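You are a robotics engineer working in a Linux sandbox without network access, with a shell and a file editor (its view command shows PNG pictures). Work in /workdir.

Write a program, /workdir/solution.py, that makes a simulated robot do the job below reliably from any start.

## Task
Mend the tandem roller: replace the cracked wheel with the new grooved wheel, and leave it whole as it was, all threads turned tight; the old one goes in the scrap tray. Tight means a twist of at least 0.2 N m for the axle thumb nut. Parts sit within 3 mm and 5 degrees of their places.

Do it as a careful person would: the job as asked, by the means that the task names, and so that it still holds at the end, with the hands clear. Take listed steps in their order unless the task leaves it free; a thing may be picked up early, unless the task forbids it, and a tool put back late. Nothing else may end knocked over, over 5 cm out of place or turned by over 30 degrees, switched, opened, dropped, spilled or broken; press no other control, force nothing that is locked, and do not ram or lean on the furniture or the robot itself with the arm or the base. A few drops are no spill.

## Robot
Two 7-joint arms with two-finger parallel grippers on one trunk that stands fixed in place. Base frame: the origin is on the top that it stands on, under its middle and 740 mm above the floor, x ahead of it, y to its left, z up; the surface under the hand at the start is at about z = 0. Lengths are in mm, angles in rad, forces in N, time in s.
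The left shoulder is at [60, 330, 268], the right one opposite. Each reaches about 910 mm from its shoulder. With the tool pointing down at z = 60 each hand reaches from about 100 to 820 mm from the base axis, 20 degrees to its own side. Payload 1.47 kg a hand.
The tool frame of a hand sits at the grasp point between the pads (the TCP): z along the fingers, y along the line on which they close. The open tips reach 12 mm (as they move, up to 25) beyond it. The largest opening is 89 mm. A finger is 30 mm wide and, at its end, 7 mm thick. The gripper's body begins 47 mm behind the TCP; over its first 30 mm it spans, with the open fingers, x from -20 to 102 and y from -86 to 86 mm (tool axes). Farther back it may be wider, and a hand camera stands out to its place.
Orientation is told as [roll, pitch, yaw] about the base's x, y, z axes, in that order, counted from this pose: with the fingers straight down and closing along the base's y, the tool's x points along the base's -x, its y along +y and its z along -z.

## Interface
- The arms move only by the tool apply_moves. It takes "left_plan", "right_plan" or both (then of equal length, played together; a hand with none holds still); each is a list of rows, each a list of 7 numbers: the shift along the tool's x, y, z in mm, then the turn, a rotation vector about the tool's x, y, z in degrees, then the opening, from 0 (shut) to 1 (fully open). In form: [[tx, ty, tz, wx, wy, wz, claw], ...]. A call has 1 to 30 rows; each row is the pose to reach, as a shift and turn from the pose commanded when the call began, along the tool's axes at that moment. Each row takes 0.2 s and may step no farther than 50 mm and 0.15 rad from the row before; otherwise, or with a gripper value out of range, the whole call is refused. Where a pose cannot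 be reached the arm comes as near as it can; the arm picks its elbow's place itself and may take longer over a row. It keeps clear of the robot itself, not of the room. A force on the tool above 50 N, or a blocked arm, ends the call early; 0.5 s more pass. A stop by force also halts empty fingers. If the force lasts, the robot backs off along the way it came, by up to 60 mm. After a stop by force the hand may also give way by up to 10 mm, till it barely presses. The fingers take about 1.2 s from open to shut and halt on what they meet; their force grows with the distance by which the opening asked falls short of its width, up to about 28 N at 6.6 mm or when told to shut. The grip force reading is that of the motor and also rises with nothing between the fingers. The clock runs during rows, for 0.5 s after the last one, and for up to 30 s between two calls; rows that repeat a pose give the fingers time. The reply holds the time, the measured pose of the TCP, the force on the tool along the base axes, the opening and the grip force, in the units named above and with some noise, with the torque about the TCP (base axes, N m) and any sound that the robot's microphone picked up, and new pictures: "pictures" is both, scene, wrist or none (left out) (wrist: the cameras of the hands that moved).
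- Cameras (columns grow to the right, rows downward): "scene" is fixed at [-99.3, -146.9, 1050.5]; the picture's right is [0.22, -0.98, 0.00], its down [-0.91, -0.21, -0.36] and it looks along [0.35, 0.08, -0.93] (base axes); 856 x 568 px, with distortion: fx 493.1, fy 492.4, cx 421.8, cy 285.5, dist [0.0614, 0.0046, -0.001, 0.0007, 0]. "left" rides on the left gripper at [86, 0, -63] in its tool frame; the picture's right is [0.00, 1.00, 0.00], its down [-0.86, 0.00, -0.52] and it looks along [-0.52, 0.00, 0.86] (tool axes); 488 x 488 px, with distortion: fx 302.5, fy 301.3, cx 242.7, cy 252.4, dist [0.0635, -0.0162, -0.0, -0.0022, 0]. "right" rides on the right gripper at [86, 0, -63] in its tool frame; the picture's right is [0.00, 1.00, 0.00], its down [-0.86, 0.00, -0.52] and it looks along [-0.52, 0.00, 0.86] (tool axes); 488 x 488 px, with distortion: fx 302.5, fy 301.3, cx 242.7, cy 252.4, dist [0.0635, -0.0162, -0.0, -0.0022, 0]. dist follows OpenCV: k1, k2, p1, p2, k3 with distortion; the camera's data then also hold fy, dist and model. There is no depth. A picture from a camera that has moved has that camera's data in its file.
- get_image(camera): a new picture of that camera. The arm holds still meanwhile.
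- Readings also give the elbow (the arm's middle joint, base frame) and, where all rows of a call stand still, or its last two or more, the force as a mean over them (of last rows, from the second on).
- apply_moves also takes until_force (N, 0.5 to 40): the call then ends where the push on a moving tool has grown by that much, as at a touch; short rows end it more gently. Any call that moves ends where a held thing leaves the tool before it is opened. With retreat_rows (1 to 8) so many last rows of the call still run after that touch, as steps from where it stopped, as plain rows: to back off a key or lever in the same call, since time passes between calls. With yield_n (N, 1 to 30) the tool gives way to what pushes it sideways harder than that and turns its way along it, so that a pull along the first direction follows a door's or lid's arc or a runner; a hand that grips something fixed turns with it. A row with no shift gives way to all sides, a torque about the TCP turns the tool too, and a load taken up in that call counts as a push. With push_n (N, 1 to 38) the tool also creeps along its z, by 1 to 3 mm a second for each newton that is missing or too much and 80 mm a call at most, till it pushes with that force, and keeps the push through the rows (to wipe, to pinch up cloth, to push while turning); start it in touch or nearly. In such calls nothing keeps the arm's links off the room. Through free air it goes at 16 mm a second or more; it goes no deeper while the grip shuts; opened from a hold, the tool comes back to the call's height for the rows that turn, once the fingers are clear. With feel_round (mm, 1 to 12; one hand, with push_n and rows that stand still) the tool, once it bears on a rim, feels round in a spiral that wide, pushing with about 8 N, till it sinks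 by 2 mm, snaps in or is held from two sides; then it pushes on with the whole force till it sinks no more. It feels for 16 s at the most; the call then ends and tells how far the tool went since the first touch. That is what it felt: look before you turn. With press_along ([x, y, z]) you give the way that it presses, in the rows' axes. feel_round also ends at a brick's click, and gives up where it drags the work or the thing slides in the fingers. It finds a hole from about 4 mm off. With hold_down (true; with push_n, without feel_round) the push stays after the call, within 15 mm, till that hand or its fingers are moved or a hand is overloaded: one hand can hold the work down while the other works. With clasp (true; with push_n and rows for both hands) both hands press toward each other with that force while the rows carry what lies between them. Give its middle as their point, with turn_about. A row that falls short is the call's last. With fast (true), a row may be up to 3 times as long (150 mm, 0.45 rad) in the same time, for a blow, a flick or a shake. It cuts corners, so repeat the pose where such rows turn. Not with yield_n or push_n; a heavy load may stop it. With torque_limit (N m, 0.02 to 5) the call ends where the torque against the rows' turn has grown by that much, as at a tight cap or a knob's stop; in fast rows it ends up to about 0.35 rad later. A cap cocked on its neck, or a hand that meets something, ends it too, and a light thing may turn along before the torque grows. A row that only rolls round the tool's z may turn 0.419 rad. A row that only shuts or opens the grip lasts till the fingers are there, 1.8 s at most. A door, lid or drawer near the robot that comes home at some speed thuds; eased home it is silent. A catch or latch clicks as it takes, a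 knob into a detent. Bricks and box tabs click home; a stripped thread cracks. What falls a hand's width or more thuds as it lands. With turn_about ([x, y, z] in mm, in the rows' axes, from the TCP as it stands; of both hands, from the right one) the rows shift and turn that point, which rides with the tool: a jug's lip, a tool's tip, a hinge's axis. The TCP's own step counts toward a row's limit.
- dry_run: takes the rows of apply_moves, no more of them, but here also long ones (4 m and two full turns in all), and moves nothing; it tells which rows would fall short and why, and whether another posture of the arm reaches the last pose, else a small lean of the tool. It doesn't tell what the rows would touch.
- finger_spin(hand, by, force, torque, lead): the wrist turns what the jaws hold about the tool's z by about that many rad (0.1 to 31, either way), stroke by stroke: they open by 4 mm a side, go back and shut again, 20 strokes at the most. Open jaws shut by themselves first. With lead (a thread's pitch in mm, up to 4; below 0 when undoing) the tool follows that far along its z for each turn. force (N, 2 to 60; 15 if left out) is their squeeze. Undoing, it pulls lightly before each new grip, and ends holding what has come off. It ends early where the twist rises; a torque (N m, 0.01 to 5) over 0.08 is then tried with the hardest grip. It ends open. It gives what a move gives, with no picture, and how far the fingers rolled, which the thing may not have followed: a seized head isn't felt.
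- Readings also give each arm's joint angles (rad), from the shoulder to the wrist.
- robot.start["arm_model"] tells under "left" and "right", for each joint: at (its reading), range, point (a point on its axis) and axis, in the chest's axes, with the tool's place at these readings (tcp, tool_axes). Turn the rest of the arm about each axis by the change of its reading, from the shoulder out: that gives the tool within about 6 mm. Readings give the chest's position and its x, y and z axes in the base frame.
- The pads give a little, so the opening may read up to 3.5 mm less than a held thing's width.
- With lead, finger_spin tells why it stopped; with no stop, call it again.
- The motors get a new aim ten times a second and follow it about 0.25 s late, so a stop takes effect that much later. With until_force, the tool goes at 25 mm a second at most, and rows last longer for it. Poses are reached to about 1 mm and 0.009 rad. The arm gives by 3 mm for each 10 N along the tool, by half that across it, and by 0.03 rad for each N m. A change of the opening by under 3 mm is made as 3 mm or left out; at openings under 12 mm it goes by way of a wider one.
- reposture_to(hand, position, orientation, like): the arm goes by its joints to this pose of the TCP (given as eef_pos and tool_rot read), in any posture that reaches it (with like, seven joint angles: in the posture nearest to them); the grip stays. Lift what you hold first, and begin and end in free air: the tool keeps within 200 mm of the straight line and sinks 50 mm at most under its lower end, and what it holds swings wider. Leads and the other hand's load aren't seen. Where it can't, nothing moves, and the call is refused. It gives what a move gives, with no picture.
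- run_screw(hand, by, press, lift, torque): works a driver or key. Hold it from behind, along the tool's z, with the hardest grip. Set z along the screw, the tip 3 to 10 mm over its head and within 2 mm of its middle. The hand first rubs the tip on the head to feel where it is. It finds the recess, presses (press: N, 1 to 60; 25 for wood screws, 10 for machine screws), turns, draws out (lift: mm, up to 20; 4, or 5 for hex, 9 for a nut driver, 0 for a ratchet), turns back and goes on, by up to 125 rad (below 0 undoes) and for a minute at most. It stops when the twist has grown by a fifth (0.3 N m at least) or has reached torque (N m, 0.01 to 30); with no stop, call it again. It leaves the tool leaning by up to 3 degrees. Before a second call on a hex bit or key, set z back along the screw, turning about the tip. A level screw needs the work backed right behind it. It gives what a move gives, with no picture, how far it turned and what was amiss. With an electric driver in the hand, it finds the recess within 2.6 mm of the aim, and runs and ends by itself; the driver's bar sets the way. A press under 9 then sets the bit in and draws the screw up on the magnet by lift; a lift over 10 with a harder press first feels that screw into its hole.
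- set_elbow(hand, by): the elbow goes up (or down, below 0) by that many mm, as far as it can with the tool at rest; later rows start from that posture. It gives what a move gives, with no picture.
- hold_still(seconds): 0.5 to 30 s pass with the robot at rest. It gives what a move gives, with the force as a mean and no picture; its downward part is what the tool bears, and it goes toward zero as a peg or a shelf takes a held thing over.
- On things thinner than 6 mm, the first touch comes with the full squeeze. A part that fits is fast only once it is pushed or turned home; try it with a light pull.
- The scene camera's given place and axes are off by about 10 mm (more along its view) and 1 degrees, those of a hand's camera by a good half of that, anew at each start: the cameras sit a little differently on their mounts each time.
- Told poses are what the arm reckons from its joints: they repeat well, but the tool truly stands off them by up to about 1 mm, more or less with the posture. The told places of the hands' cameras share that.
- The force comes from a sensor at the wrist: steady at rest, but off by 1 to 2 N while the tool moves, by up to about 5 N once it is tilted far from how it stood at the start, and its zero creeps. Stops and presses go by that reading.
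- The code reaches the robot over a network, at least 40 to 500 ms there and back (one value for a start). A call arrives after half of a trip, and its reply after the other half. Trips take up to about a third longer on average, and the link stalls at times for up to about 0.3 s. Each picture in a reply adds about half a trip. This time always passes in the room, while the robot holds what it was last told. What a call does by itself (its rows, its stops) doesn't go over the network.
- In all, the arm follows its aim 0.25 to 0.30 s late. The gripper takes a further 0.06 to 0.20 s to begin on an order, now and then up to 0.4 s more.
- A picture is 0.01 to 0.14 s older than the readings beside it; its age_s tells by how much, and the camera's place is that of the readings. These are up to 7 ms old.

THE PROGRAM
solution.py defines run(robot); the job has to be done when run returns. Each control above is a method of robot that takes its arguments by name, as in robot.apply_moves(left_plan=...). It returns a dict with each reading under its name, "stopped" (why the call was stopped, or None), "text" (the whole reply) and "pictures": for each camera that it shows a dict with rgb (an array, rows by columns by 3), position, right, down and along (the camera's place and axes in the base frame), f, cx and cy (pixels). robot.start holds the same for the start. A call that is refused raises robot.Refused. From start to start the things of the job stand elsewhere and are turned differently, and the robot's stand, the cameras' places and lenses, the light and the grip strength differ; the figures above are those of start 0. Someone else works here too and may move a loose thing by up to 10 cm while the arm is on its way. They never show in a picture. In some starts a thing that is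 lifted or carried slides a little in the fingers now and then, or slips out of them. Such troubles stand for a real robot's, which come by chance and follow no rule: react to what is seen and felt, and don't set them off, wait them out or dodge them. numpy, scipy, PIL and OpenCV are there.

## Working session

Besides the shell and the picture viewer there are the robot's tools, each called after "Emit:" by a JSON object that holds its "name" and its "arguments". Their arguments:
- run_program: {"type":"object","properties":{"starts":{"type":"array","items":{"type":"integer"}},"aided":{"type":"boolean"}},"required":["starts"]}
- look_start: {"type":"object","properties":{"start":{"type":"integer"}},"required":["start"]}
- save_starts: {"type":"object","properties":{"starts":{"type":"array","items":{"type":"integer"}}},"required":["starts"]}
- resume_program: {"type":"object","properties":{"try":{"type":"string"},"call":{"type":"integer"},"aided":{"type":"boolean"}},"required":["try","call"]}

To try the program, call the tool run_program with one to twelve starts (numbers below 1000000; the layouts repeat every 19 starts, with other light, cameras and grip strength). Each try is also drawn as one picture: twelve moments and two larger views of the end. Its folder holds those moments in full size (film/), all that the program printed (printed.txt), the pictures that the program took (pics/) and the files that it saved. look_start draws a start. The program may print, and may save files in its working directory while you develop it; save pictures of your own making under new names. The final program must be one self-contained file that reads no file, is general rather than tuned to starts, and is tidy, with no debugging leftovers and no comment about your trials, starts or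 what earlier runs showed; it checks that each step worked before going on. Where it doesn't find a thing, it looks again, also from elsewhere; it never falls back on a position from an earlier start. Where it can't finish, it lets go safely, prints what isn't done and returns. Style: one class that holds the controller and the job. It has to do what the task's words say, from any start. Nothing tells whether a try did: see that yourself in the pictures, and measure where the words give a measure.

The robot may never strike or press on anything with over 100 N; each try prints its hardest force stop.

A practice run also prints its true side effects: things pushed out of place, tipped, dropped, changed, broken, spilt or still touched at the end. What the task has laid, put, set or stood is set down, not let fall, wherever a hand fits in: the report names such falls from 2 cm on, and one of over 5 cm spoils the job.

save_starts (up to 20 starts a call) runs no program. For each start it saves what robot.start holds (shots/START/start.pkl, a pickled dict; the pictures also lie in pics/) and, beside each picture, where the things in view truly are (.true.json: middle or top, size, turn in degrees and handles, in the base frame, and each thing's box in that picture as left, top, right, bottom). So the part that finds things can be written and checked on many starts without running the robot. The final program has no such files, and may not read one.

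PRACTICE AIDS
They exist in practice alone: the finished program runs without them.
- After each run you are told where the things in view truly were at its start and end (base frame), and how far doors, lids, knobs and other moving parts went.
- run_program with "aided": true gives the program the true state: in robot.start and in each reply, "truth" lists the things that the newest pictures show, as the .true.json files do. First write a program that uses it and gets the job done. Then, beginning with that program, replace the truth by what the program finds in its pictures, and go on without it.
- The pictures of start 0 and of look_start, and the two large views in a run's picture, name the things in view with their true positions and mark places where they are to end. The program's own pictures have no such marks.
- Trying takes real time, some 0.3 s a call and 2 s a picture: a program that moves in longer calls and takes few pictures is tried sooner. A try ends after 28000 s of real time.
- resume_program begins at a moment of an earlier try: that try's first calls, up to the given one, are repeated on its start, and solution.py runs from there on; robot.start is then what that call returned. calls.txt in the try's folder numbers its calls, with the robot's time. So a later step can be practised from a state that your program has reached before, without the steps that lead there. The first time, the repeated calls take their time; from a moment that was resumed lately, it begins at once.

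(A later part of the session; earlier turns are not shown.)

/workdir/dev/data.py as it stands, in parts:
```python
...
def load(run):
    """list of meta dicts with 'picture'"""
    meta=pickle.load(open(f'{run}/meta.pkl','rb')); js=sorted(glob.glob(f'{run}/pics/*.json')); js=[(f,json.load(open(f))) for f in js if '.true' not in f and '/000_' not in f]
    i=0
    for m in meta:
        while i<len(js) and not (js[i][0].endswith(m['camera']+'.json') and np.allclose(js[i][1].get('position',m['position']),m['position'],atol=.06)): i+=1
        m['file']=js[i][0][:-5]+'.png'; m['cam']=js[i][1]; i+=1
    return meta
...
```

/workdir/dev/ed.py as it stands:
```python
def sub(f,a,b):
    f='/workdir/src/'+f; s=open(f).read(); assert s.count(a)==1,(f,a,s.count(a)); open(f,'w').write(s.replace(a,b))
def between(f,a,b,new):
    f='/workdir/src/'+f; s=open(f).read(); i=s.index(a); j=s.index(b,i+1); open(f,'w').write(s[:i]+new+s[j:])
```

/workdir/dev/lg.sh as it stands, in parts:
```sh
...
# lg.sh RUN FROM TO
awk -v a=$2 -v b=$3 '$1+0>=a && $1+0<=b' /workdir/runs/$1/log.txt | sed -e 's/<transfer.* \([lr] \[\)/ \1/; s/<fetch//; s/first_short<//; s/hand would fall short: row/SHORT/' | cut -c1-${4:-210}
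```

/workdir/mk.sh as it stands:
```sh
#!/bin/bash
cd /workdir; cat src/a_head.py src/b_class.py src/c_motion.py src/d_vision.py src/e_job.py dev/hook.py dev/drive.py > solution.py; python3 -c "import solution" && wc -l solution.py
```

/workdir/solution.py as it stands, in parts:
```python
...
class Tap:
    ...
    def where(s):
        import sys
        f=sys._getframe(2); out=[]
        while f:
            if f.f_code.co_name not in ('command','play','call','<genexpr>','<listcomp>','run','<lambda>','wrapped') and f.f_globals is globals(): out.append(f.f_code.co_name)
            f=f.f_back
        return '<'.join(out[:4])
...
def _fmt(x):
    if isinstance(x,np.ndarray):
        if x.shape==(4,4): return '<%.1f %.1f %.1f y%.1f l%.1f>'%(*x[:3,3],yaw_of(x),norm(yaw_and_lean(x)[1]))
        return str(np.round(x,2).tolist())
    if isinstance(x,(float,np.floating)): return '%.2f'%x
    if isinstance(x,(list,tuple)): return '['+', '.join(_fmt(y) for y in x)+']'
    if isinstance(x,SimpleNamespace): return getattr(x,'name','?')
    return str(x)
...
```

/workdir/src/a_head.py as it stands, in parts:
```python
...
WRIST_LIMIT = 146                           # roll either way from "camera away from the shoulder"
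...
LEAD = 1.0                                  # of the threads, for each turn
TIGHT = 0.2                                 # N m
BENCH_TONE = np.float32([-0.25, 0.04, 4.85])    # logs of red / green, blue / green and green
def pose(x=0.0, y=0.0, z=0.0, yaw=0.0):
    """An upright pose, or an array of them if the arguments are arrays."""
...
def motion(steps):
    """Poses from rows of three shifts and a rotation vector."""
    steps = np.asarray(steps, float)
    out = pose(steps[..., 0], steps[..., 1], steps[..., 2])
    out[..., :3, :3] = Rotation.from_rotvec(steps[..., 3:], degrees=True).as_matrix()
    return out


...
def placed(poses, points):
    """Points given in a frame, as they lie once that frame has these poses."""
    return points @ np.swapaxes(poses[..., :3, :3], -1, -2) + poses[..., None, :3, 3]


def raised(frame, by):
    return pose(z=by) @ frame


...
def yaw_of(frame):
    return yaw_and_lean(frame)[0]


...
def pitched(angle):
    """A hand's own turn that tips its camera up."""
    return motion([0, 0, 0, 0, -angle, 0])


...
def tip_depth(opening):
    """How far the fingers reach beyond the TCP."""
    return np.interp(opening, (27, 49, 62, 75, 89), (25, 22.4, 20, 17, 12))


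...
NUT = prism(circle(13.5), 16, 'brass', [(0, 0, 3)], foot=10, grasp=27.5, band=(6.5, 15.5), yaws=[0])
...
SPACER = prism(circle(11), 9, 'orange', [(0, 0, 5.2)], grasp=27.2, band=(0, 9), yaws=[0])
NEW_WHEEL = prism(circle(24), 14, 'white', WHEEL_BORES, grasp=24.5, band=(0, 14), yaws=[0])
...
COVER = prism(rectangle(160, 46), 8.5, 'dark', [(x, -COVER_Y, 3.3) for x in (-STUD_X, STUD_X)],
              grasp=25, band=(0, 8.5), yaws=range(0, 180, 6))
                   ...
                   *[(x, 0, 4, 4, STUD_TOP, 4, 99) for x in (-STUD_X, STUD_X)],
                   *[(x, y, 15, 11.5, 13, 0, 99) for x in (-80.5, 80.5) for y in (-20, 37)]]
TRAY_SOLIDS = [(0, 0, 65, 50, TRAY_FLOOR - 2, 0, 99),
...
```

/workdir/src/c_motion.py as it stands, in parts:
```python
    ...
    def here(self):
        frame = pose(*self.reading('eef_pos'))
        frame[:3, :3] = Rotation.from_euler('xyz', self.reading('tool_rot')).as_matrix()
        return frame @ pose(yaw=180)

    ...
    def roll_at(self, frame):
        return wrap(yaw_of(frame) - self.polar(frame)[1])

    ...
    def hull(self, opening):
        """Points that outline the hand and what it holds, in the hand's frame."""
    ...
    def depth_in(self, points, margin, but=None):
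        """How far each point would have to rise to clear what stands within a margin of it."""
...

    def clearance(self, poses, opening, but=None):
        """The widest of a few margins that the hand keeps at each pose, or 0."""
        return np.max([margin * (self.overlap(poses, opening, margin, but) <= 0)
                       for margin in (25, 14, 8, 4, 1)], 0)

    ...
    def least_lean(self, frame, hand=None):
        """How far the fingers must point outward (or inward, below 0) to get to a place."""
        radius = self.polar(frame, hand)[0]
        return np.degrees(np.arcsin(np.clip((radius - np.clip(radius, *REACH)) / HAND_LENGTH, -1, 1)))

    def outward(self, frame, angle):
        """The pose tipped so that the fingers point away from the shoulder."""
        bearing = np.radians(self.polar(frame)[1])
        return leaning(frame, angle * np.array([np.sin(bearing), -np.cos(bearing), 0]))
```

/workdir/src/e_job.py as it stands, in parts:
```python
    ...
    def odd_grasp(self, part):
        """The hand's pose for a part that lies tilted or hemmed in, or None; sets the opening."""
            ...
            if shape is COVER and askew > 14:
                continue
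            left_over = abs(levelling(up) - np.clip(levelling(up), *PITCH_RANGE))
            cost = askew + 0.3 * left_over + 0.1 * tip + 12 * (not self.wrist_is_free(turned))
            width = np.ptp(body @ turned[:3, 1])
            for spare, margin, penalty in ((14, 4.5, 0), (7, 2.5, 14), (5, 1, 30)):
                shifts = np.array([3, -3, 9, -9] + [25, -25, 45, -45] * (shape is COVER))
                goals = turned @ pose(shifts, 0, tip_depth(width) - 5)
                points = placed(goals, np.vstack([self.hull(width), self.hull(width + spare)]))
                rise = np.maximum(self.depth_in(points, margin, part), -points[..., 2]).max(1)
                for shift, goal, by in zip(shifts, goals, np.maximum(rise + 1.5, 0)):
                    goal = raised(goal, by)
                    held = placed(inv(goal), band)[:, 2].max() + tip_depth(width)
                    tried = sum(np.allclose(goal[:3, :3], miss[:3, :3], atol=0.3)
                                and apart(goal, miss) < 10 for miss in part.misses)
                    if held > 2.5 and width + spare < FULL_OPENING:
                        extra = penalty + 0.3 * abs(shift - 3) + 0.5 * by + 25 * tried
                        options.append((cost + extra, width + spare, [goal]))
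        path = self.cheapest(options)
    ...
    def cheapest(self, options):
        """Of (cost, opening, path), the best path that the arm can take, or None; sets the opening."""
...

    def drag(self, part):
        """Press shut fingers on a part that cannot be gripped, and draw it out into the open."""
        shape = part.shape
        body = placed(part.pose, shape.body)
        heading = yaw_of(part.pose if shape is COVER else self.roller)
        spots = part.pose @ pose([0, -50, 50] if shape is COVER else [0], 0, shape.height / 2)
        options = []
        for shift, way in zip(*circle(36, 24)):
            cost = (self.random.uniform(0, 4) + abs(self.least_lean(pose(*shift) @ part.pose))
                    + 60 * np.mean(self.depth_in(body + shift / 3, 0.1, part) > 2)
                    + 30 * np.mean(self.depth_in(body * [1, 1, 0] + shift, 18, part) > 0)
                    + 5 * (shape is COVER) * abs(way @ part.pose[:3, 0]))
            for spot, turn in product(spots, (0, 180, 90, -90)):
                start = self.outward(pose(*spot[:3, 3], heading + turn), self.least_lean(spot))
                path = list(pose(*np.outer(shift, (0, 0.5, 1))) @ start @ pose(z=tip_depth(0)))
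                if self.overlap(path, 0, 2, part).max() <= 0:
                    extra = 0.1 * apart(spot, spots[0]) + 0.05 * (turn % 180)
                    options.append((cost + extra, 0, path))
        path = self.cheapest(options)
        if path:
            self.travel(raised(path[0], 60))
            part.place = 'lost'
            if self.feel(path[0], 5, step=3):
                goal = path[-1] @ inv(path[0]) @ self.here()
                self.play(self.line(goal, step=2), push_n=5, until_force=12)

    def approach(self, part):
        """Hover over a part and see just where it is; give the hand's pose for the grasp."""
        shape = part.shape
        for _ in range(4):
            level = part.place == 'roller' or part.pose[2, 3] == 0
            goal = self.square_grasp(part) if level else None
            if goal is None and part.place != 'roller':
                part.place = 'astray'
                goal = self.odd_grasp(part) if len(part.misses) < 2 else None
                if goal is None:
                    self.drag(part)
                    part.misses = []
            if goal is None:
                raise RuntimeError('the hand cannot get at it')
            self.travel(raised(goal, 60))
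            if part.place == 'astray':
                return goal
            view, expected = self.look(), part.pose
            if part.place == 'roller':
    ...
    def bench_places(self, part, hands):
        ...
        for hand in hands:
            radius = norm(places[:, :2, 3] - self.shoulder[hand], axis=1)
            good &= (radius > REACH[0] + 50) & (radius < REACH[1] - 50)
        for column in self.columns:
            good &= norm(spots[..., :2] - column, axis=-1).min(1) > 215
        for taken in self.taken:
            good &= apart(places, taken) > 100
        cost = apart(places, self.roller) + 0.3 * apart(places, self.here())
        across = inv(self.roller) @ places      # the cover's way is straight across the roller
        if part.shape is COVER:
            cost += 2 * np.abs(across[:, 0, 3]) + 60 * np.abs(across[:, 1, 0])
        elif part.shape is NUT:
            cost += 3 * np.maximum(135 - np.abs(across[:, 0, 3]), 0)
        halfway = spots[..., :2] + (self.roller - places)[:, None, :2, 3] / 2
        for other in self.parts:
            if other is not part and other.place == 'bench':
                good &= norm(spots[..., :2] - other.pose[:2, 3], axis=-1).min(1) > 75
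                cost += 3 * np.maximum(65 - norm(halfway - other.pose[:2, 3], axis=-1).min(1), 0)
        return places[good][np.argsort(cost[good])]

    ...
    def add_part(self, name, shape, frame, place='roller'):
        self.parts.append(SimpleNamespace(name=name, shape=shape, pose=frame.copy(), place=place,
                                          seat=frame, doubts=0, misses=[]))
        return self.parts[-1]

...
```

View /workdir/v/a.png

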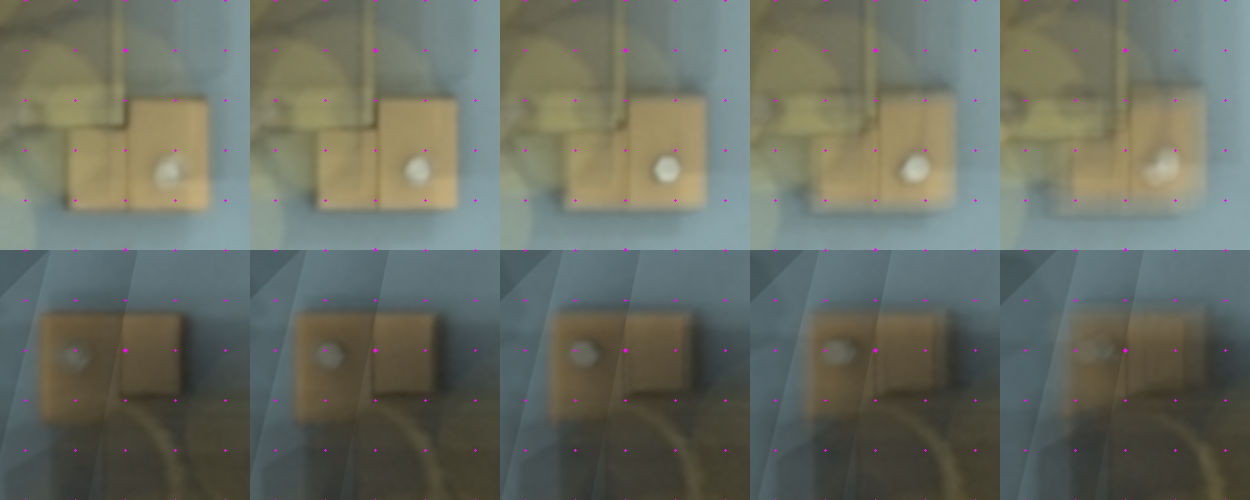

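```bash
cd /workdir; cp -r src /tmp/src_027; python3 - <<'E'
import sys; sys.path.insert(0,'dev')
from ed import *
sub('a_head.py',"""                   *[(x, y, 15, 11.5, 13, 0, 99) for x in (-80.5, 80.5) for y in (-20, 37)]]""",
"""                   *[(x, y, 14.5, 11.5, 6, 0, 99) for x in (-82.5, 82.5) for y in (-20.5, 36.5)],
                   *[(x, y, 4, 4, 9, 4, 99) for x in (-88.5, 88.5) for y in (-23.5, 39.5)]]""")
between('e_job.py',"    def drag(self, part):","    def approach(self, part):",'''    def shove_cost(self, part, touch):
        """How badly a part would fare if it were pushed along the x axis of this frame."""
        body = placed(inv(touch) @ part.pose, part.shape.body)
        turn = np.degrees(body[:, 1].mean() / np.square(body[:, :2]).sum(1).mean())
        early, late = (touch @ pose(way, yaw=way * turn) for way in (12, SHOVE))
        return (60 * np.mean(self.depth_in(placed(early, body), 0.1, part) > 2)
                + 30 * np.mean(self.depth_in(placed(late, body * [1, 1, 0]), 18, part) > 0)
                + abs(self.least_lean(late @ pose(*body.mean(0)))))

    def shove(self, part):
        """With shut fingers, push a part that cannot be gripped out toward the open bench."""
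        body = placed(part.pose, part.shape.body)
        lanes = product(range(0, 360, 15), [0], [0])
        if part.shape is COVER:
            lanes = product(range(0, 360, 90), (0, -22, 22, -60, 60), (0, -45, 45))
        options = []
        for (side, aside, slant), turn in product(lanes, (90, -90, 0, 180)):
            lane = pose(*body.mean(0)[:2], 0, yaw_of(part.pose) + side) @ pose(y=aside)
            along, across, z = placed(inv(lane), body).T
            front, half_width = (7, 15) if turn % 180 else (15, 7)
            along = np.where(np.abs(across) < half_width, along, 99)
            touch = lane @ pose(along.min(), yaw=slant)
            tips = touch @ pose(np.linspace(-7, SHOVE, 5), yaw=-slant) @ pose(-front, yaw=turn)
            path = [self.outward(tip, self.least_lean(touch)) @ pose(z=tip_depth(0)) for tip in tips]
            rise = self.rise_needed(np.array(path), self.hull(0), 3, part).max() + 2
            contact = z[along < along.min() + 6].max() - rise
            if along.min() < 99 and contact > 3:
                cost = self.shove_cost(part, touch) + self.random.uniform(0, 4) - 0.3 * half_width
                options.append((cost - min(contact, 7), 0, list(raised(np.array(path), rise))))
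        path = self.cheapest(options)
        if path:
            self.travel(raised(path[0], 60))
            part.place = 'lost'
            if not self.feel(path[0], 6, step=3):
                self.feel(path[-1], 8)
                self.feel(self.here() @ inv(path[1]) @ path[0], 8)

''')
sub('e_job.py',"self.drag(part)","self.shove(part)")
sub('e_job.py',"""                points = placed(goals, np.vstack([self.hull(width), self.hull(width + spare)]))
                rise = np.maximum(self.depth_in(points, margin, part), -points[..., 2]).max(1)
""","""                hull = np.vstack([self.hull(width), self.hull(width + spare)])
                rise = self.rise_needed(goals, hull, margin, part)
""")
sub('c_motion.py',"""    def clearance(self""",'''    def rise_needed(self, poses, hull, margin, but):
        """How far a hull at each pose would have to rise to clear the bench and all on it."""
        points = placed(poses, hull)
        return np.maximum(self.depth_in(points, margin, but), -points[..., 2]).max(-1)

    def clearance(self''')
sub('a_head.py',"""TIGHT = 0.2 ""","""SHOVE = 42                                  # how far a hemmed-in part is pushed
TIGHT = 0.2 """)
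E
./mk.sh; python3 dev/lint.py
cat > dev/v9.py <<'E'
# offline: what shove / odd_grasp would choose for a given lie (arm limits ignored but for the wrist)
import sys; sys.path.insert(0,'/workdir/dev')
from v2 import *
from solution import _fmt
class Q(Off):
    def route(s,goal,*a): return abs(s.roll_at(goal))<WRIST_LIMIT
    def travel(s,g): pass
    def feel(s,*a,**k): return True
    def note(s,*a): print('   ',a[0],_fmt([inv(s.roller)@p for p in a[1][::4]]),a[2],round(a[3],1))
def cv(x,y,z,yaw,roll,pitch=0): return COVER,pose(x,y,z,yaw)@motion([0,0,0,roll,pitch,0])@pose(z=-4.25)
A=(2,pose(185,100,0,-90),'left',None); H=(14,pose(350,-65,0,0),'right',pose(350,-65)@pose(0,125))
for (st,roller,hand,leaf),(sh,f) in ((A,cv(-8,45,19,0,-45)),(A,cv(-3,58,7.5,0,-9.5)),(A,cv(8,-46,7.5,0,9.5)),(A,cv(0,-36,16,0,30)),(A,cv(0,53,23,0,90)),(H,cv(20,57,7,0,-8)),(H,cv(0,45,19,0,-45)),
        (A,(NUT,pose(78,8,22)@pitched(180))),(A,(NUT,pose(77,13,6))),(A,(NUT,pose(0,45,0))),(A,(SPACER,pose(0,12,6))),(A,(SPACER,pose(72,16,6))),(A,(SPACER,pose(20,43,0))),(A,(SPACER,pose(0,-26,0)))):
    m=Q(SimpleNamespace(start=pickle.load(open(f'/workdir/shots/{st}/start.pkl','rb')))); m.hand=hand; m.roller=roller; m.leaflet=leaf
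    for s_,z in ((SPACER,20),(NEW_WHEEL,6)):
        for x in (-39,39): m.add_part('x',s_,roller@pose(x,0,z))
    print(sh.colour,_fmt(f))
    p=m.add_part('c',sh,roller@f,'astray'); print('  grasp'); m.odd_grasp(p); print('  shove')
    for k in range(2): t=time.time(); m.shove(p)
    print('  t',round(time.time()-t,2))
E
python3 dev/v9.py
```

```text
1610 solution.py
unused methods []
unused globals []
dark <-8.0 42.0 16.0 y0.0 l45.0>
  grasp
    odd [<-5.0 56.4 41.0 y0.0 l40.0>] 60.56577992557541 13.2
  shove
    odd [<83.9 18.1 56.0 y90.0 l0.0>, <49.3 52.7 56.0 y90.0 l0.0>] 0 -4.3
    odd [<83.9 18.1 56.0 y-90.0 l0.0>, <49.3 52.7 56.0 y-90.0 l0.0>] 0 -5.0
  t 0.41
dark <-3.0 57.3 3.3 y0.0 l9.5>
  grasp
  shove
    odd [<91.0 80.0 27.0 y90.0 l0.0>, <42.0 80.0 27.0 y90.0 l0.0>] 0 -1.6
    odd [<91.0 80.0 27.0 y90.0 l0.0>, <42.0 80.0 27.0 y90.0 l0.0>] 0 0.2
  t 0.42
dark <8.0 -45.3 3.3 y0.0 l9.5>
  grasp
    odd [<-1.0 -48.9 28.9 y0.0 l9.5>] 51.00000000000003 48.5
  shove
    odd [<-83.9 -19.1 36.0 y-90.0 l0.0>, <-49.3 -53.7 36.0 y-90.0 l0.0>] 0 -4.2
    odd [<-91.9 -19.1 36.0 y-0.0 l0.0>, <-57.3 -53.7 36.0 y-0.0 l0.0>] 0 -1.9
  t 0.44
dark <0.0 -33.9 12.3 y0.0 l30.0>
  grasp
    odd [<3.0 -44.9 37.6 y-0.0 l30.0>] 60.00000000000004 18.1
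  shove
    odd [<0.0 0.0 47.0 y-0.0 l0.0>, <0.0 -49.0 47.0 y-0.0 l0.0>] 0 -10.0
    odd [<0.0 0.0 47.0 y-0.0 l0.0>, <0.0 -49.0 47.0 y-0.0 l0.0>] 0 -11.3
  t 0.44
dark <0.0 57.2 23.0 y0.0 l90.0>
  grasp
  shove
    odd [<0.0 34.8 56.0 y0.0 l0.0>, <0.0 83.8 56.0 y0.0 l0.0>] 0 -11.4
    odd [<26.9 36.8 56.0 y-0.0 l0.0>, <-7.7 71.4 56.0 y-0.0 l0.0>] 0 -11.3
  t 0.48
dark <20.0 56.4 2.8 y0.0 l8.0>
  grasp
  shove
    odd [<-71.9 52.1 33.0 y-90.0 l0.0>, <-37.3 86.7 33.0 y-90.0 l0.0>] 0 -1.2
    odd [<-71.9 52.1 33.0 y-90.0 l0.0>, <-37.3 86.7 33.0 y-90.0 l0.0>] 0 -0.9
  t 0.45
dark <0.0 42.0 16.0 y0.0 l45.0>
  grasp
  shove
    odd [<-91.9 18.1 56.0 y90.0 l0.0>, <-57.3 52.7 56.0 y90.0 l0.0>] 0 -0.3
    odd [<-91.9 18.1 56.0 y-90.0 l0.0>, <-57.3 52.7 56.0 y-90.0 l0.0>] 0 0.5
  t 0.44
brass <78.0 8.0 22.0 y180.0 l0.0>
  grasp
  shove
  t 0.15
brass <77.0 13.0 6.0 y0.0 l0.0>
  grasp
  shove
  t 0.14
brass <0.0 45.0 0.0 y0.0 l0.0>
  grasp
    odd [<0.0 54.0 31.0 y90.0 l0.0>] 41.0 1.8
  shove
    odd [<35.5 45.0 27.0 y-0.0 l0.0>, <-13.5 45.0 27.0 y-0.0 l0.0>] 0 12.2
    odd [<35.5 45.0 27.0 y-0.0 l0.0>, <-13.5 45.0 27.0 y-0.0 l0.0>] 0 15.1
  t 0.15
orange <0.0 12.0 6.0 y0.0 l0.0>
  grasp
  shove
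  t 0.15
orange <72.0 16.0 6.0 y0.0 l0.0>
  grasp
  shove
  t 0.15
orange <20.0 43.0 0.0 y0.0 l0.0>
  grasp
    odd [<20.0 52.0 26.5 y90.0 l0.0>] 36.0 2.8
  shove
  t 0.15
orange <0.0 -26.0 0.0 y0.0 l0.0>
  grasp
    odd [<0.0 -35.0 29.3 y-90.0 l0.0>] 29.0 30.2
  shove
  t 0.14
```

```bash
cd /workdir; for f in runs/0*/log.txt; do grep -H -B12 "left the tool" $f | awk -v f=$f '/## hold/{h=$2" "$5" "$6} /left the tool/{print f, "held@",h, "|", $0}' | sed -e 's/runs\///g; s/\/log.txt//g; s/F \[.*stopped/ /; s/(left hand).*//; s/(right hand).*//' | cut -c1-190; done
```

```text
013_start0 held@ 350.3 cracked wheel | 013_start0:237 353.0 apply_ feel<take<fetch<transfer l [135.4, 140.7, 62.0] yaw -179.7 lean 0.2   in row 11 
016_start13 held@ 348.3 cracked wheel | 016_start13:254 360.1 apply_ follow<travel<lay<scrap l [247.9, 79.7, 73.7] yaw 89.8 lean 0.4   in row 11 
016_start16 held@ 292.3 thumb nut | 016_start16:196 296.1 apply_ follow<travel<lay<park r [606.3, -96.1, 88.1] yaw 135.2 lean 0.1   in row 6 
016_start16 held@ 458.1 spacer  | 016_start16:337 462.1 apply_ follow<travel<mount_part<transfer r [476.9, -133.4, 68.2] yaw 57.5 lean 0.2   in row 4 
016_start16 held@ 817.2 thumb nut | 016_start16:622 821.4 apply_ follow<travel<mount_part<transfer r [565.5, -117.1, 91.3] yaw 60.6 lean 0.2   in row 5 
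016_start8 held@ 169.3 thumb nut | 016_start8:130 172.7 apply_ follow<travel<lay<park l [554.3, 135.1, 85.4] yaw 92.8 lean 0.5   in row 5 
018_start13 held@ 512.5 cover  | 018_start13:345 514.1 apply_ feel<take<step_with<step_with l [549.5, 222.8, 40.3] yaw -0.4 lean 0.3   in row 6 
018_start18 held@ 616.0 spacer  | 018_start18:407 621.5 apply_ follow<travel<mount_part<step_with r [208.9, 251.4, 85.3] yaw 6.0 lean 0.1   in row 10 
018_start8 held@ 356.6 fitted wheel | 018_start8:239 360.7 apply_ feel<take<step_with<step_with l [587.8, 64.5, 81.4] yaw -90.3 lean 0.1   in row 17 
020_start0 held@ 240.8 thumb nut | 020_start0:181 243.6 apply_ feel<take<step_with<step_with l [214.2, 104.2, 65.0] yaw 22.0 lean 40.1   in row 13 
020_start16 held@ 175.0 thumb nut | 020_start16:124 177.2 apply_ follow<travel<step_with<transfer r [510.0, -64.7, 85.4] yaw 175.2 lean 0.6   in row 1 
021_start16 held@ 481.5 thumb nut | 021_start16:315 484.4 apply_ feel<take<step_with<step_with r [568.8, -132.7, 70.0] yaw 31.4 lean 19.9   in row 13 
021_start16 held@ 516.3 thumb nut | 021_start16:342 522.4 apply_ follow<travel<lay<park r [568.2, -143.1, 69.8] yaw -17.7 lean 33.3   in row 7 
023_start162 held@ 343.4 cover  | 023_start162:221 348.3 apply_ follow<travel<lay<park r [329.1, -119.9, 75.2] yaw 90.0 lean 0.3   in row 5 
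023_start21 held@ 204.4 thumb nut | 023_start21:133 206.2 apply_ feel<take<step_with<step_with l [185.8, 136.9, 84.0] yaw 83.4 lean 0.4   in row 3 
023_start68 held@ 273.9 cover  | 023_start68:195 278.4 apply_ follow<travel<lay<park l [586.8, 196.4, 72.0] yaw -0.3 lean 0.3   in row 7 
027_start0 held@ 745.5 cover  | 027_start0:511 749.0 apply_ follow<travel<let_fall<step_with l [200.2, 93.6, 82.4] yaw -83.3 lean 0.3   in row 4 
027_start1 held@  | 027_start1:437 628.4 apply_ jaws<close_on<take<step_with l [557.8, 106.6, 37.0] yaw -0.3 lean 20.3   in row 1 
027_start12 held@ 259.5 thumb nut | 027_start12:180 265.6 apply_ follow<travel<lay<park r [574.9, -63.4, 73.1] yaw 27.6 lean 0.6   in row 22 
```

```bash
cd /workdir; grep "##" runs/027_start12/log.txt | tail -32 | cut -c1-170
```

```text
41 44.4 ## leaflet <606.7 122.8 -0.0 y19.8 l0.0> 19.61
81 73.9 ## calibrate 18 [-5.43, 3.97, 1.46, 0.2, -0.03, 0.24, -1.89, 6.3, -0.19] 0.25
81 73.9 ## calibrate 18 [-5.37, 3.9, 1.44, 0.18, -0.04, 0.23, -0.0, -0.01, 0.01] 0.25
81 73.9 ## leaflet <606.7 122.4 0.0 y19.7 l0.0> 22.23
85 81.1 ## on roller brass <411.1 -64.4 37.0 y0.2 l0.0> 0.98
122 158.6 ## hold thumb nut
134 175.3 ## on roller brass <489.3 -64.3 37.0 y0.2 l0.0> 0.98
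176 259.5 ## hold thumb nut
181 267.2 ## TROUBLE thumb nut it left the fingers
195 282.4 ## spot brass <532.4 -68.0 21.0 y175.9 l171.4> 1.05 213
195 282.4 ## located astray <532.4 -68.0 21.0 y175.9 l171.4>
195 282.4 ## TROUBLE thumb nut the hand cannot get at it
195 282.4 ## TROUBLE thumb nut the hand cannot get at it
195 282.4 ## TROUBLE thumb nut the hand cannot get at it
195 282.4 ## TROUBLE thumb nut the hand cannot get at it
195 282.4 ## TROUBLE thumb nut the hand cannot get at it
195 282.4 ## TROUBLE thumb nut the hand cannot get at it
195 282.4 ## TROUBLE thumb nut the hand cannot get at it
195 282.4 ## TROUBLE thumb nut the hand cannot get at it
195 282.4 ## FAILED the thumb nut: the hand cannot get at it
```

```bash
cd /workdir; python3 - <<'E'
import sys; sys.path.insert(0,'dev')
from ed import *
sub('a_head.py',"""SHOVE = 42                                  # how far a hemmed-in part is pushed
""","")
between('e_job.py',"    def shove_cost(self","    def approach(self, part):",'''    def shove_cost(self, part, touch, length):
        """How badly a part would fare if it were pushed along the x axis of this frame."""
        body = placed(inv(touch) @ part.pose, part.shape.body)
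        turn = np.degrees(body[:, 1].mean() / np.square(body[:, :2]).sum(1).mean())
        early, late = (touch @ pose(way, yaw=way * turn) for way in (12, length))
        return (60 * np.mean(self.depth_in(placed(early, body), 0.1, part) > 2)
                + 30 * np.mean(self.depth_in(placed(late, body * [1, 1, 0]), 18, part) > 0)
                + abs(self.least_lean(late @ pose(*body.mean(0)))) - 0.1 * length)

    def shove(self, part):
        """With shut fingers, push a part that cannot be gripped out toward the open bench."""
        body = placed(part.pose, part.shape.body)
        lanes = product(range(0, 360, 15), [0], [0])
        if part.shape is COVER:
            lanes = product(range(0, 360, 90), (0, -22, 22, -60, 60), (0, -45, 45))
        options = []
        for (side, aside, slant), turn, length in product(lanes, (90, -90, 0, 180), (42, 20)):
            lane = pose(*body.mean(0)[:2], 0, yaw_of(part.pose) + side) @ pose(y=aside)
            along, across, z = placed(inv(lane), body).T
            front, half_width = (7, 15) if turn % 180 else (15, 7)
            along = np.where(np.abs(across) < half_width, along, 99)
            touch = lane @ pose(along.min(), yaw=slant)
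            tips = touch @ pose(np.linspace(-7, length, 5), yaw=-slant) @ pose(-front, yaw=turn)
            path = [self.outward(tip, self.least_lean(touch)) @ pose(z=tip_depth(0)) for tip in tips]
            rise = self.rise_needed(np.array(path), self.hull(0), 3, part).max() + 2
            contact = z[along < along.min() + 6].max() - rise
            if along.min() < 99 and contact > 3:
                cost = self.shove_cost(part, touch, length) - min(contact, 7) - 0.3 * half_width
                options.append((cost + self.random.uniform(0, 4), 0, raised(np.array(path), rise)))
        path = self.cheapest(options)
        if path is not None:
            self.travel(raised(path[0], 60))
            part.place = 'lost'
            if not self.feel(path[0], 6, step=3):
                self.feel(path[-1], 8)
                self.feel(path[0] @ inv(path[1]) @ self.here(), 8)

''')
sub('e_job.py',"""        across = inv(self.roller) @ places      # the cover's way is straight across the roller
        if part.shape is COVER:
            cost += 2 * np.abs(across[:, 0, 3]) + 60 * np.abs(across[:, 1, 0])
        elif part.shape is NUT:
            cost += 3 * np.maximum(135 - np.abs(across[:, 0, 3]), 0)
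""","""        way = np.abs(inv(part.seat) @ places)   # the shortest way off the roller is across it
        cost += way[:, 0, 3]
        if part.shape is COVER:
            cost += way[:, 0, 3] + 60 * way[:, 1, 0] + 40 * (inv(self.roller) @ places)[:, 1, 3].clip(0, 1)
        elif part.shape is NUT:                 # leave the cover its place
            cost += 200 * (np.abs(inv(self.roller) @ places)[:, :2, 3] < [135, 195]).all(1)
""")
E
grep -n "seat" src/e_job.py | head -30; ./mk.sh; python3 dev/v9.py | tail -42
```

```text
193:        askew = abs(wrap(yaw_of(frame) - yaw_of(part.seat))) if shape is COVER else 0
197:        elif apart(frame, part.seat) < 3.5 and max(tilt_of(frame), 3 * askew) < 15:
198:            part.pose = raised(part.seat, max(frame[2, 3] - part.seat[2, 3], 0))
440:        way = np.abs(inv(part.seat) @ places)   # the shortest way off the roller is across it
609:        """Turn a seated nut on in small steps; give the greatest twist that it took."""
638:    def find_seat(self, goal, gap):
655:        """Put the part in the hand over its stud or studs, down to its seat."""
656:        seat = part.seat if part.shape is not NUT else pose(*part.seat[:2, 3], THREAD_START)
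657:        yaws = self.grasp_yaws(part.shape, seat, True)
659:            yaws = [yaw_of(seat) - yaw_of(self.grip)]
660:        over = STUD_TOP + 10 - seat[2, 3]
662:        goal = self.choose(self.hand_poses(seat, part.shape.grasp, yaws), part.shape.width + 12,
667:            raise RuntimeError('the hand cannot get to its seat')
671:        aside = self.find_seat(goal, over - 7.5)
675:            raise RuntimeError('it does not go down to its seat')
676:        part.pose = pose(*aside) @ seat
734:                                          seat=frame, doubts=0, misses=[]))
749:        wheel.name, wheel.shape, self.new_wheel.seat = 'cracked wheel', OLD_WHEEL, wheel.seat
766:            matches = [self.sharpen(view, part.shape, part.seat, [1, 1, 0, 0, 0, 0]) for view in views]
767:            self.note('inspect', part, [(apart(frame, part.seat), match) for frame, match in matches])
768:            if sum(match > 0.4 and apart(frame, part.seat) < 3 for frame, match in matches) < len(views) / 2:
1610 solution.py
  t 0.7
brass <78.0 8.0 22.0 y180.0 l0.0>
  grasp
  shove
    odd [<68.8 -26.3 33.0 y75.0 l0.0>, <75.8 -0.2 33.0 y75.0 l0.0>] 0 22.7
    odd [<68.8 -26.3 33.0 y-105.0 l0.0>, <75.8 -0.2 33.0 y-105.0 l0.0>] 0 22.1
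  t 0.25
brass <77.0 13.0 6.0 y0.0 l0.0>
  grasp
  shove
    odd [<77.0 -22.5 36.0 y-90.0 l0.0>, <77.0 4.5 36.0 y-90.0 l0.0>] 0 24.1
    odd [<77.0 -22.5 36.0 y90.0 l0.0>, <77.0 4.5 36.0 y90.0 l0.0>] 0 24.3
  t 0.25
brass <0.0 45.0 0.0 y0.0 l0.0>
  grasp
    odd [<0.0 54.0 31.0 y90.0 l0.0>] 41.0 1.8
  shove
    odd [<-35.5 45.0 27.0 y180.0 l0.0>, <13.5 45.0 27.0 y180.0 l0.0>] 0 8.1
    odd [<-35.5 45.0 27.0 y0.0 l0.0>, <13.5 45.0 27.0 y0.0 l0.0>] 0 8.1
  t 0.27
orange <0.0 12.0 6.0 y0.0 l0.0>
  grasp
  shove
    odd [<-0.0 -21.0 33.0 y-90.0 l0.0>, <-0.0 6.0 33.0 y-90.0 l0.0>] 0 26.5
    odd [<8.5 -19.9 33.0 y-75.0 l0.0>, <1.5 6.2 33.0 y-75.0 l0.0>] 0 26.4
  t 0.27
orange <72.0 16.0 6.0 y0.0 l0.0>
  grasp
  shove
  t 0.27
orange <20.0 43.0 0.0 y0.0 l0.0>
  grasp
    odd [<20.0 52.0 26.5 y90.0 l0.0>] 36.0 2.8
  shove
    odd [<20.0 76.0 27.0 y90.0 l0.0>, <20.0 49.0 27.0 y90.0 l0.0>] 0 39.7
    odd [<20.0 76.0 27.0 y90.0 l0.0>, <20.0 49.0 27.0 y90.0 l0.0>] 0 38.7
  t 0.26
orange <0.0 -26.0 0.0 y0.0 l0.0>
  grasp
    odd [<0.0 -35.0 29.3 y-90.0 l0.0>] 29.0 30.2
  shove
  t 0.26
```

```bash
cd /workdir; python3 - <<'E'
import sys; sys.path.insert(0,'dev')
from ed import *
sub('e_job.py',"""                self.feel(path[-1], 8)
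                self.feel(path[0] @ inv(path[1]) @ self.here(), 8)""","""                self.feel(path[-1], 6)
                self.feel(path[0] @ inv(path[1]) @ self.here(), 6)""")
sub('e_job.py',"""        way = np.abs(inv(part.seat) @ places)   # the shortest way off the roller is across it
        cost += way[:, 0, 3]
        if part.shape is COVER:
            cost += way[:, 0, 3] + 60 * way[:, 1, 0] + 40 * (inv(self.roller) @ places)[:, 1, 3].clip(0, 1)
        elif part.shape is NUT:                 # leave the cover its place
            cost += 200 * (np.abs(inv(self.roller) @ places)[:, :2, 3] < [135, 195]).all(1)
""","""        beside = inv(self.roller) @ places
        along, across = beside[:, :2, 3].T
        cost += np.abs(along - (inv(self.roller) @ part.seat)[0, 3])    # go straight off the roller
        if part.shape is COVER:
            cost += np.abs(along) + 60 * np.abs(beside[:, 1, 0]) + 40 * (across > 0)
        elif part.shape is NUT:                                         # leave the cover its place
            cost += 200 * ((np.abs(along) < 135) & (np.abs(across) < 195))
""")
E
./mk.sh; python3 dev/lint.py
```

```text
1611 solution.py
unused methods []
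unused globals []
```

Emit:
{"name": "run_program", "arguments": {"starts": [37,10,14,2,12,6], "aided": true}}

```text
start 37: the program ran to its end; ended at 533 s after 578 calls; force stops 0; side effects: none; picture: runs/028_start37/film.png
truly, at the start (base frame, mm): grooved wheel middle [185.0, 211.0, 13.0], turned -90.0 degrees; carriage cover middle [193.0, 250.0, 34.0], turned -90.0 degrees; axle thumb nut middle [185.0, 211.0, 45.0], turned -90.0 degrees; cracked wheel middle [185.0, 289.0, 13.0], turned -90.0 degrees; scrap tray top [170.0, -50.0, 4.0], turned -90.0 degrees; leaflet middle [469.0, 329.0, 133.0], turned -78.0 degrees; tandem roller carriage middle [193.0, 250.0, 24.0], turned -90.0 degrees; scrap tray middle [170.0, -50.0, 15.0], turned -90.0 degrees
truly, at the end (base frame, mm): grooved wheel middle [139.0, 586.0, 7.0], turned 158.0 degrees; spacer collar middle [186.0, 288.0, 25.0], turned -92.0 degrees; grooved wheel middle [186.0, 210.0, 13.0], turned -91.0 degrees; spacer collar middle [186.0, 210.0, 25.0], turned -91.0 degrees; carriage cover middle [137.0, 289.0, 8.0], turned -108.0 degrees; axle thumb nut middle [286.0, 270.0, 8.0], turned -88.0 degrees; axle thumb nut middle [265.0, 110.0, 8.0], turned -55.0 degrees; cracked wheel middle [186.0, 288.0, 13.0], turned -93.0 degrees; scrap tray top [170.0, -50.0, 4.0], turned -90.0 degrees; tandem roller carriage middle [194.0, 249.0, 24.0], turned -90.0 degrees; leaflet middle [469.0, 329.0, 133.0], turned -78.0 degrees; scrap tray middle [170.0, -50.0, 15.0], turned -90.0 degrees
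Stopped: the cover: the hand cannot get at it. Not done: lay the cracked wheel in the scrap tray; fit the new wheel and its spacer; put the cover on and turn the nuts tight; check the mended roller
D 351:cover:the hand cannot get at it 367:cover:the hand cannot get at it 432:cover:the hand cannot get at it 461:cover:the hand cannot get at it 490:cover:the hand cannot get at it 519:cover:the hand cannot get at it 548:cover:the hand cannot get at it 577:cover:the hand cannot get at it

start 10: the program ran to its end; ended at 995 s after 568 calls; force stops 0; side effects: none; picture: runs/028_start10/film.png
truly, at the start (base frame, mm): grooved wheel middle [323.0, 131.0, 7.0], turned -101.0 degrees; grooved wheel middle [235.0, -189.0, 13.0], turned -90.0 degrees; carriage cover middle [243.0, -150.0, 34.0], turned -90.0 degrees; axle thumb nut middle [235.0, -111.0, 45.0], turned -90.0 degrees; axle thumb nut middle [235.0, -189.0, 45.0], turned -90.0 degrees; cracked wheel middle [235.0, -111.0, 13.0], turned -90.0 degrees; scrap tray top [220.0, -450.0, 4.0], turned -90.0 degrees; leaflet middle [561.0, -165.0, 133.0], turned -87.0 degrees; scrap tray middle [220.0, -450.0, 15.0], turned -90.0 degrees; tandem roller carriage middle [243.0, -150.0, 24.0], turned -90.0 degrees
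truly, at the end (base frame, mm): grooved wheel middle [323.0, 131.0, 7.0], turned -101.0 degrees; spacer collar middle [235.0, -111.0, 25.0], turned -92.0 degrees; grooved wheel middle [235.0, -189.0, 13.0], turned -91.0 degrees; spacer collar middle [235.0, -189.0, 25.0], turned -102.0 degrees; carriage cover middle [354.0, -150.0, 4.0], turned -90.0 degrees; axle thumb nut middle [295.0, -9.0, 8.0], turned -37.0 degrees; axle thumb nut middle [315.0, -289.0, 8.0], turned -72.0 degrees; cracked wheel middle [235.0, -111.0, 13.0], turned -90.0 degrees; scrap tray top [220.0, -450.0, 4.0], turned -90.0 degrees; tandem roller carriage middle [243.0, -150.0, 24.0], turned -90.0 degrees; leaflet middle [561.0, -165.0, 133.0], turned -87.0 degrees; scrap tray middle [220.0, -450.0, 15.0], turned -90.0 degrees
Stopped: TEST OVER. Not done: lay the cracked wheel in the scrap tray; fit the new wheel and its spacer; put the cover on and turn the nuts tight; check the mended roller
D D D 348:cover:the hand cannot get at it 369:cover:the hand cannot get at it D D D

start 14: the program ran to its end; ended at 958 s after 577 calls; force stops 0; side effects: none; picture: runs/028_start14/film.png
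truly, at the start (base frame, mm): grooved wheel middle [188.0, -94.0, 7.0], turned -79.0 degrees; grooved wheel middle [389.0, -65.0, 13.0], turned 0.0 degrees; carriage cover middle [350.0, -57.0, 34.0], turned 0.0 degrees; axle thumb nut middle [311.0, -65.0, 45.0], turned 0.0 degrees; axle thumb nut middle [389.0, -65.0, 45.0], turned 0.0 degrees; cracked wheel middle [311.0, -65.0, 13.0], turned 0.0 degrees; scrap tray top [650.0, -80.0, 4.0], turned 0.0 degrees; leaflet middle [481.0, 155.0, 133.0], turned 8.0 degrees; tandem roller carriage middle [350.0, -57.0, 24.0], turned 0.0 degrees; scrap tray middle [650.0, -80.0, 15.0], turned 0.0 degrees
truly, at the end (base frame, mm): grooved wheel middle [188.0, -94.0, 7.0], turned -79.0 degrees; grooved wheel middle [390.0, -64.0, 13.0], turned -7.0 degrees; spacer collar middle [390.0, -64.0, 25.0], turned -7.0 degrees; carriage cover middle [396.0, -53.0, 41.0], turned 0.0 degrees; axle thumb nut middle [309.0, -265.0, 8.0], turned 15.0 degrees; axle thumb nut middle [389.0, -264.0, 8.0], turned 95.0 degrees; cracked wheel middle [312.0, -65.0, 13.0], turned -5.0 degrees; scrap tray top [650.0, -80.0, 4.0], turned 0.0 degrees; tandem roller carriage middle [351.0, -57.0, 24.0], turned 0.0 degrees; leaflet middle [481.0, 155.0, 133.0], turned 8.0 degrees; short offcut middle [596.0, 555.0, 422.0], turned 178.0 degrees; scrap tray middle [650.0, -80.0, 15.0], turned 0.0 degrees; short offcut middle [584.0, 620.0, 422.0], turned 179.0 degrees
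Stopped: the cover: the hand cannot get at it. Not done: lay the cracked wheel in the scrap tray; fit the new wheel and its spacer; put the cover on and turn the nuts tight; check the mended roller
D 243:cover:it left the fingers 297:cover:it left the fingers 319:cover:it left the fingers D D 432:cover:the hand cannot get at it 452:cover:the hand cannot get at it 472:cover:the hand cannot get at it 493:cover:the hand cannot get at it 515:cover:the hand cannot get at it 535:cover:the hand cannot get at it 555:cover:the hand cannot get at it 575:cover:the hand cannot get at it

start 2: the program ran to its end; ended at 1142 s after 775 calls; force stops 0; side effects: none; picture: runs/028_start2/film.png
truly, at the start (base frame, mm): grooved wheel middle [269.0, 237.0, 7.0], turned 64.0 degrees; grooved wheel middle [185.0, 61.0, 13.0], turned -90.0 degrees; carriage cover middle [193.0, 100.0, 34.0], turned -90.0 degrees; axle thumb nut middle [185.0, 139.0, 45.0], turned -90.0 degrees; axle thumb nut middle [185.0, 61.0, 45.0], turned -90.0 degrees; cracked wheel middle [185.0, 139.0, 13.0], turned -90.0 degrees; scrap tray top [170.0, -200.0, 4.0], turned -90.0 degrees; leaflet middle [517.0, 10.0, 133.0], turned -89.0 degrees; tandem roller carriage middle [193.0, 100.0, 24.0], turned -90.0 degrees; scrap tray middle [170.0, -200.0, 15.0], turned -90.0 degrees
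truly, at the end (base frame, mm): grooved wheel middle [283.0, 277.0, 7.0], turned 49.0 degrees; spacer collar middle [185.0, 139.0, 25.0], turned -90.0 degrees; grooved wheel middle [185.0, 61.0, 13.0], turned -90.0 degrees; spacer collar middle [185.0, 61.0, 25.0], turned -90.0 degrees; carriage cover middle [239.0, 244.0, 8.0], turned -86.0 degrees; axle thumb nut middle [311.0, 117.0, 8.0], turned 35.0 degrees; axle thumb nut middle [266.0, -40.0, 8.0], turned -126.0 degrees; cracked wheel middle [185.0, 139.0, 13.0], turned -90.0 degrees; scrap tray top [170.0, -200.0, 4.0], turned -90.0 degrees; tandem roller carriage middle [192.0, 100.0, 24.0], turned -90.0 degrees; leaflet middle [517.0, 10.0, 133.0], turned -89.0 degrees; scrap tray middle [170.0, -200.0, 15.0], turned -90.0 degrees
Stopped: the cover: the hand cannot get at it. Not done: lay the cracked wheel in the scrap tray; fit the new wheel and its spacer; put the cover on and turn the nuts tight; check the mended roller
145:thumb :it left the fingers D D 389:cover:the hand cannot get at it 409:cover:the hand cannot get at it 431:cover:the hand cannot get at it D 571:cover:the hand cannot get at it 592:cover:the hand cannot get at it 614:cover:the hand cannot get at it 635:cover:the hand cannot get at it 656:cover:the hand cannot get at it 678:cover:the hand cannot get at it 700:cover:the hand cannot get at it 722:cover:a move was refused (row 1 steps fa 744:cover:a move was refused (row 1 steps fa 771:cover:the hand cannot get at it

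start 12: the program ran to its end; ended at 1330 s after 870 calls; force stops 0; side effects: none; picture: runs/028_start12/film.png
truly, at the start (base frame, mm): grooved wheel middle [143.0, -9.0, 7.0], turned 161.0 degrees; grooved wheel middle [489.0, -65.0, 13.0], turned 0.0 degrees; carriage cover middle [450.0, -57.0, 34.0], turned 0.0 degrees; axle thumb nut middle [411.0, -65.0, 45.0], turned 0.0 degrees; axle thumb nut middle [489.0, -65.0, 45.0], turned 0.0 degrees; cracked wheel middle [411.0, -65.0, 13.0], turned 0.0 degrees; scrap tray top [750.0, -80.0, 4.0], turned 0.0 degrees; leaflet middle [585.0, 208.0, 133.0], turned 19.0 degrees; tandem roller carriage middle [450.0, -57.0, 24.0], turned 0.0 degrees
truly, at the end (base frame, mm): grooved wheel middle [143.0, -9.0, 7.0], turned 161.0 degrees; spacer collar middle [411.0, -65.0, 25.0], turned 4.0 degrees; grooved wheel middle [489.0, -65.0, 13.0], turned 0.0 degrees; spacer collar middle [489.0, -65.0, 25.0], turned 0.0 degrees; carriage cover middle [450.0, -164.0, 4.0], turned 0.0 degrees; axle thumb nut middle [410.0, -264.0, 8.0], turned 97.0 degrees; axle thumb nut middle [490.0, -264.0, 8.0], turned 97.0 degrees; cracked wheel middle [411.0, -65.0, 13.0], turned -2.0 degrees; scrap tray top [750.0, -80.0, 4.0], turned 0.0 degrees; tandem roller carriage middle [450.0, -57.0, 24.0], turned 0.0 degrees; short offcut middle [696.0, 555.0, 422.0], turned 178.0 degrees; scrap tray middle [750.0, -80.0, 15.0], turned 0.0 degrees; short offcut middle [684.0, 620.0, 422.0], turned 179.0 degrees; leaflet middle [585.0, 208.0, 133.0], turned 19.0 degrees; short offcut middle [696.0, 685.0, 422.0], turned -177.0 degrees
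Stopped: TEST OVER. Not done: lay the cracked wheel in the scrap tray; fit the new wheel and its spacer; put the cover on and turn the nuts tight; check the mended roller
D 244:cover:the hand cannot get at it 265:cover:the hand cannot get at it 287:cover:the hand cannot get at it 306:cover:the fingers met something on the w 324:cover:the fingers met something on the w 344:cover:the hand cannot get at it 421:cover:it left the fingers D D 535:cover:the hand cannot get at it 557:cover:the hand cannot get at it D 629:cover:the hand cannot get at it 651:cover:the hand cannot get at it 673:cover:the hand cannot get at it 695:cover:the hand cannot get at it D 775:cover:the hand cannot get at it D

start 6: the program ran to its end; ended at 1123 s after 682 calls; force stops 0; side effects: none; picture: runs/028_start6/film.png
truly, at the start (base frame, mm): grooved wheel middle [339.0, 81.0, 7.0], turned -165.0 degrees; grooved wheel middle [589.0, -65.0, 13.0], turned 0.0 degrees; spacer collar middle [589.0, -65.0, 25.0], turned 0.0 degrees; carriage cover middle [550.0, -57.0, 34.0], turned 0.0 degrees; axle thumb nut middle [511.0, -65.0, 45.0], turned 0.0 degrees; axle thumb nut middle [589.0, -65.0, 45.0], turned 0.0 degrees; cracked wheel middle [511.0, -65.0, 13.0], turned 0.0 degrees; scrap tray top [850.0, -80.0, 4.0], turned 0.0 degrees; tandem roller carriage middle [550.0, -57.0, 24.0], turned 0.0 degrees; leaflet middle [661.0, 203.0, 133.0], turned -10.0 degrees
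truly, at the end (base frame, mm): spacer collar middle [512.0, -65.0, 25.0], turned 0.0 degrees; grooved wheel middle [590.0, -65.0, 13.0], turned 1.0 degrees; spacer collar middle [589.0, -66.0, 25.0], turned -2.0 degrees; carriage cover middle [551.0, -164.0, 4.0], turned 0.0 degrees; axle thumb nut middle [511.0, -264.0, 8.0], turned 104.0 degrees; axle thumb nut middle [591.0, -263.0, 8.0], turned 26.0 degrees; cracked wheel middle [512.0, -65.0, 13.0], turned 0.0 degrees; scrap tray top [850.0, -80.0, 4.0], turned 0.0 degrees; tandem roller carriage middle [551.0, -57.0, 24.0], turned 0.0 degrees; scrap tray middle [850.0, -80.0, 15.0], turned 0.0 degrees; leaflet middle [661.0, 203.0, 133.0], turned -10.0 degrees; short offcut middle [796.0, 555.0, 422.0], turned 178.0 degrees; short offcut middle [784.0, 620.0, 422.0], turned 179.0 degrees
Stopped: TEST OVER. Not done: lay the cracked wheel in the scrap tray; fit the new wheel and its spacer; put the cover on and turn the nuts tight; check the mended roller
D 234:cover:the hand cannot get at it D D 363:cover:the hand cannot get at it D D 504:cover:the fingers met something on the w 522:cover:the fingers met something on the w 543:cover:the hand cannot get at it 562:cover:the fingers met something on the w 582:cover:the fingers met something on the w 601:cover:the hand cannot get at it D
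```

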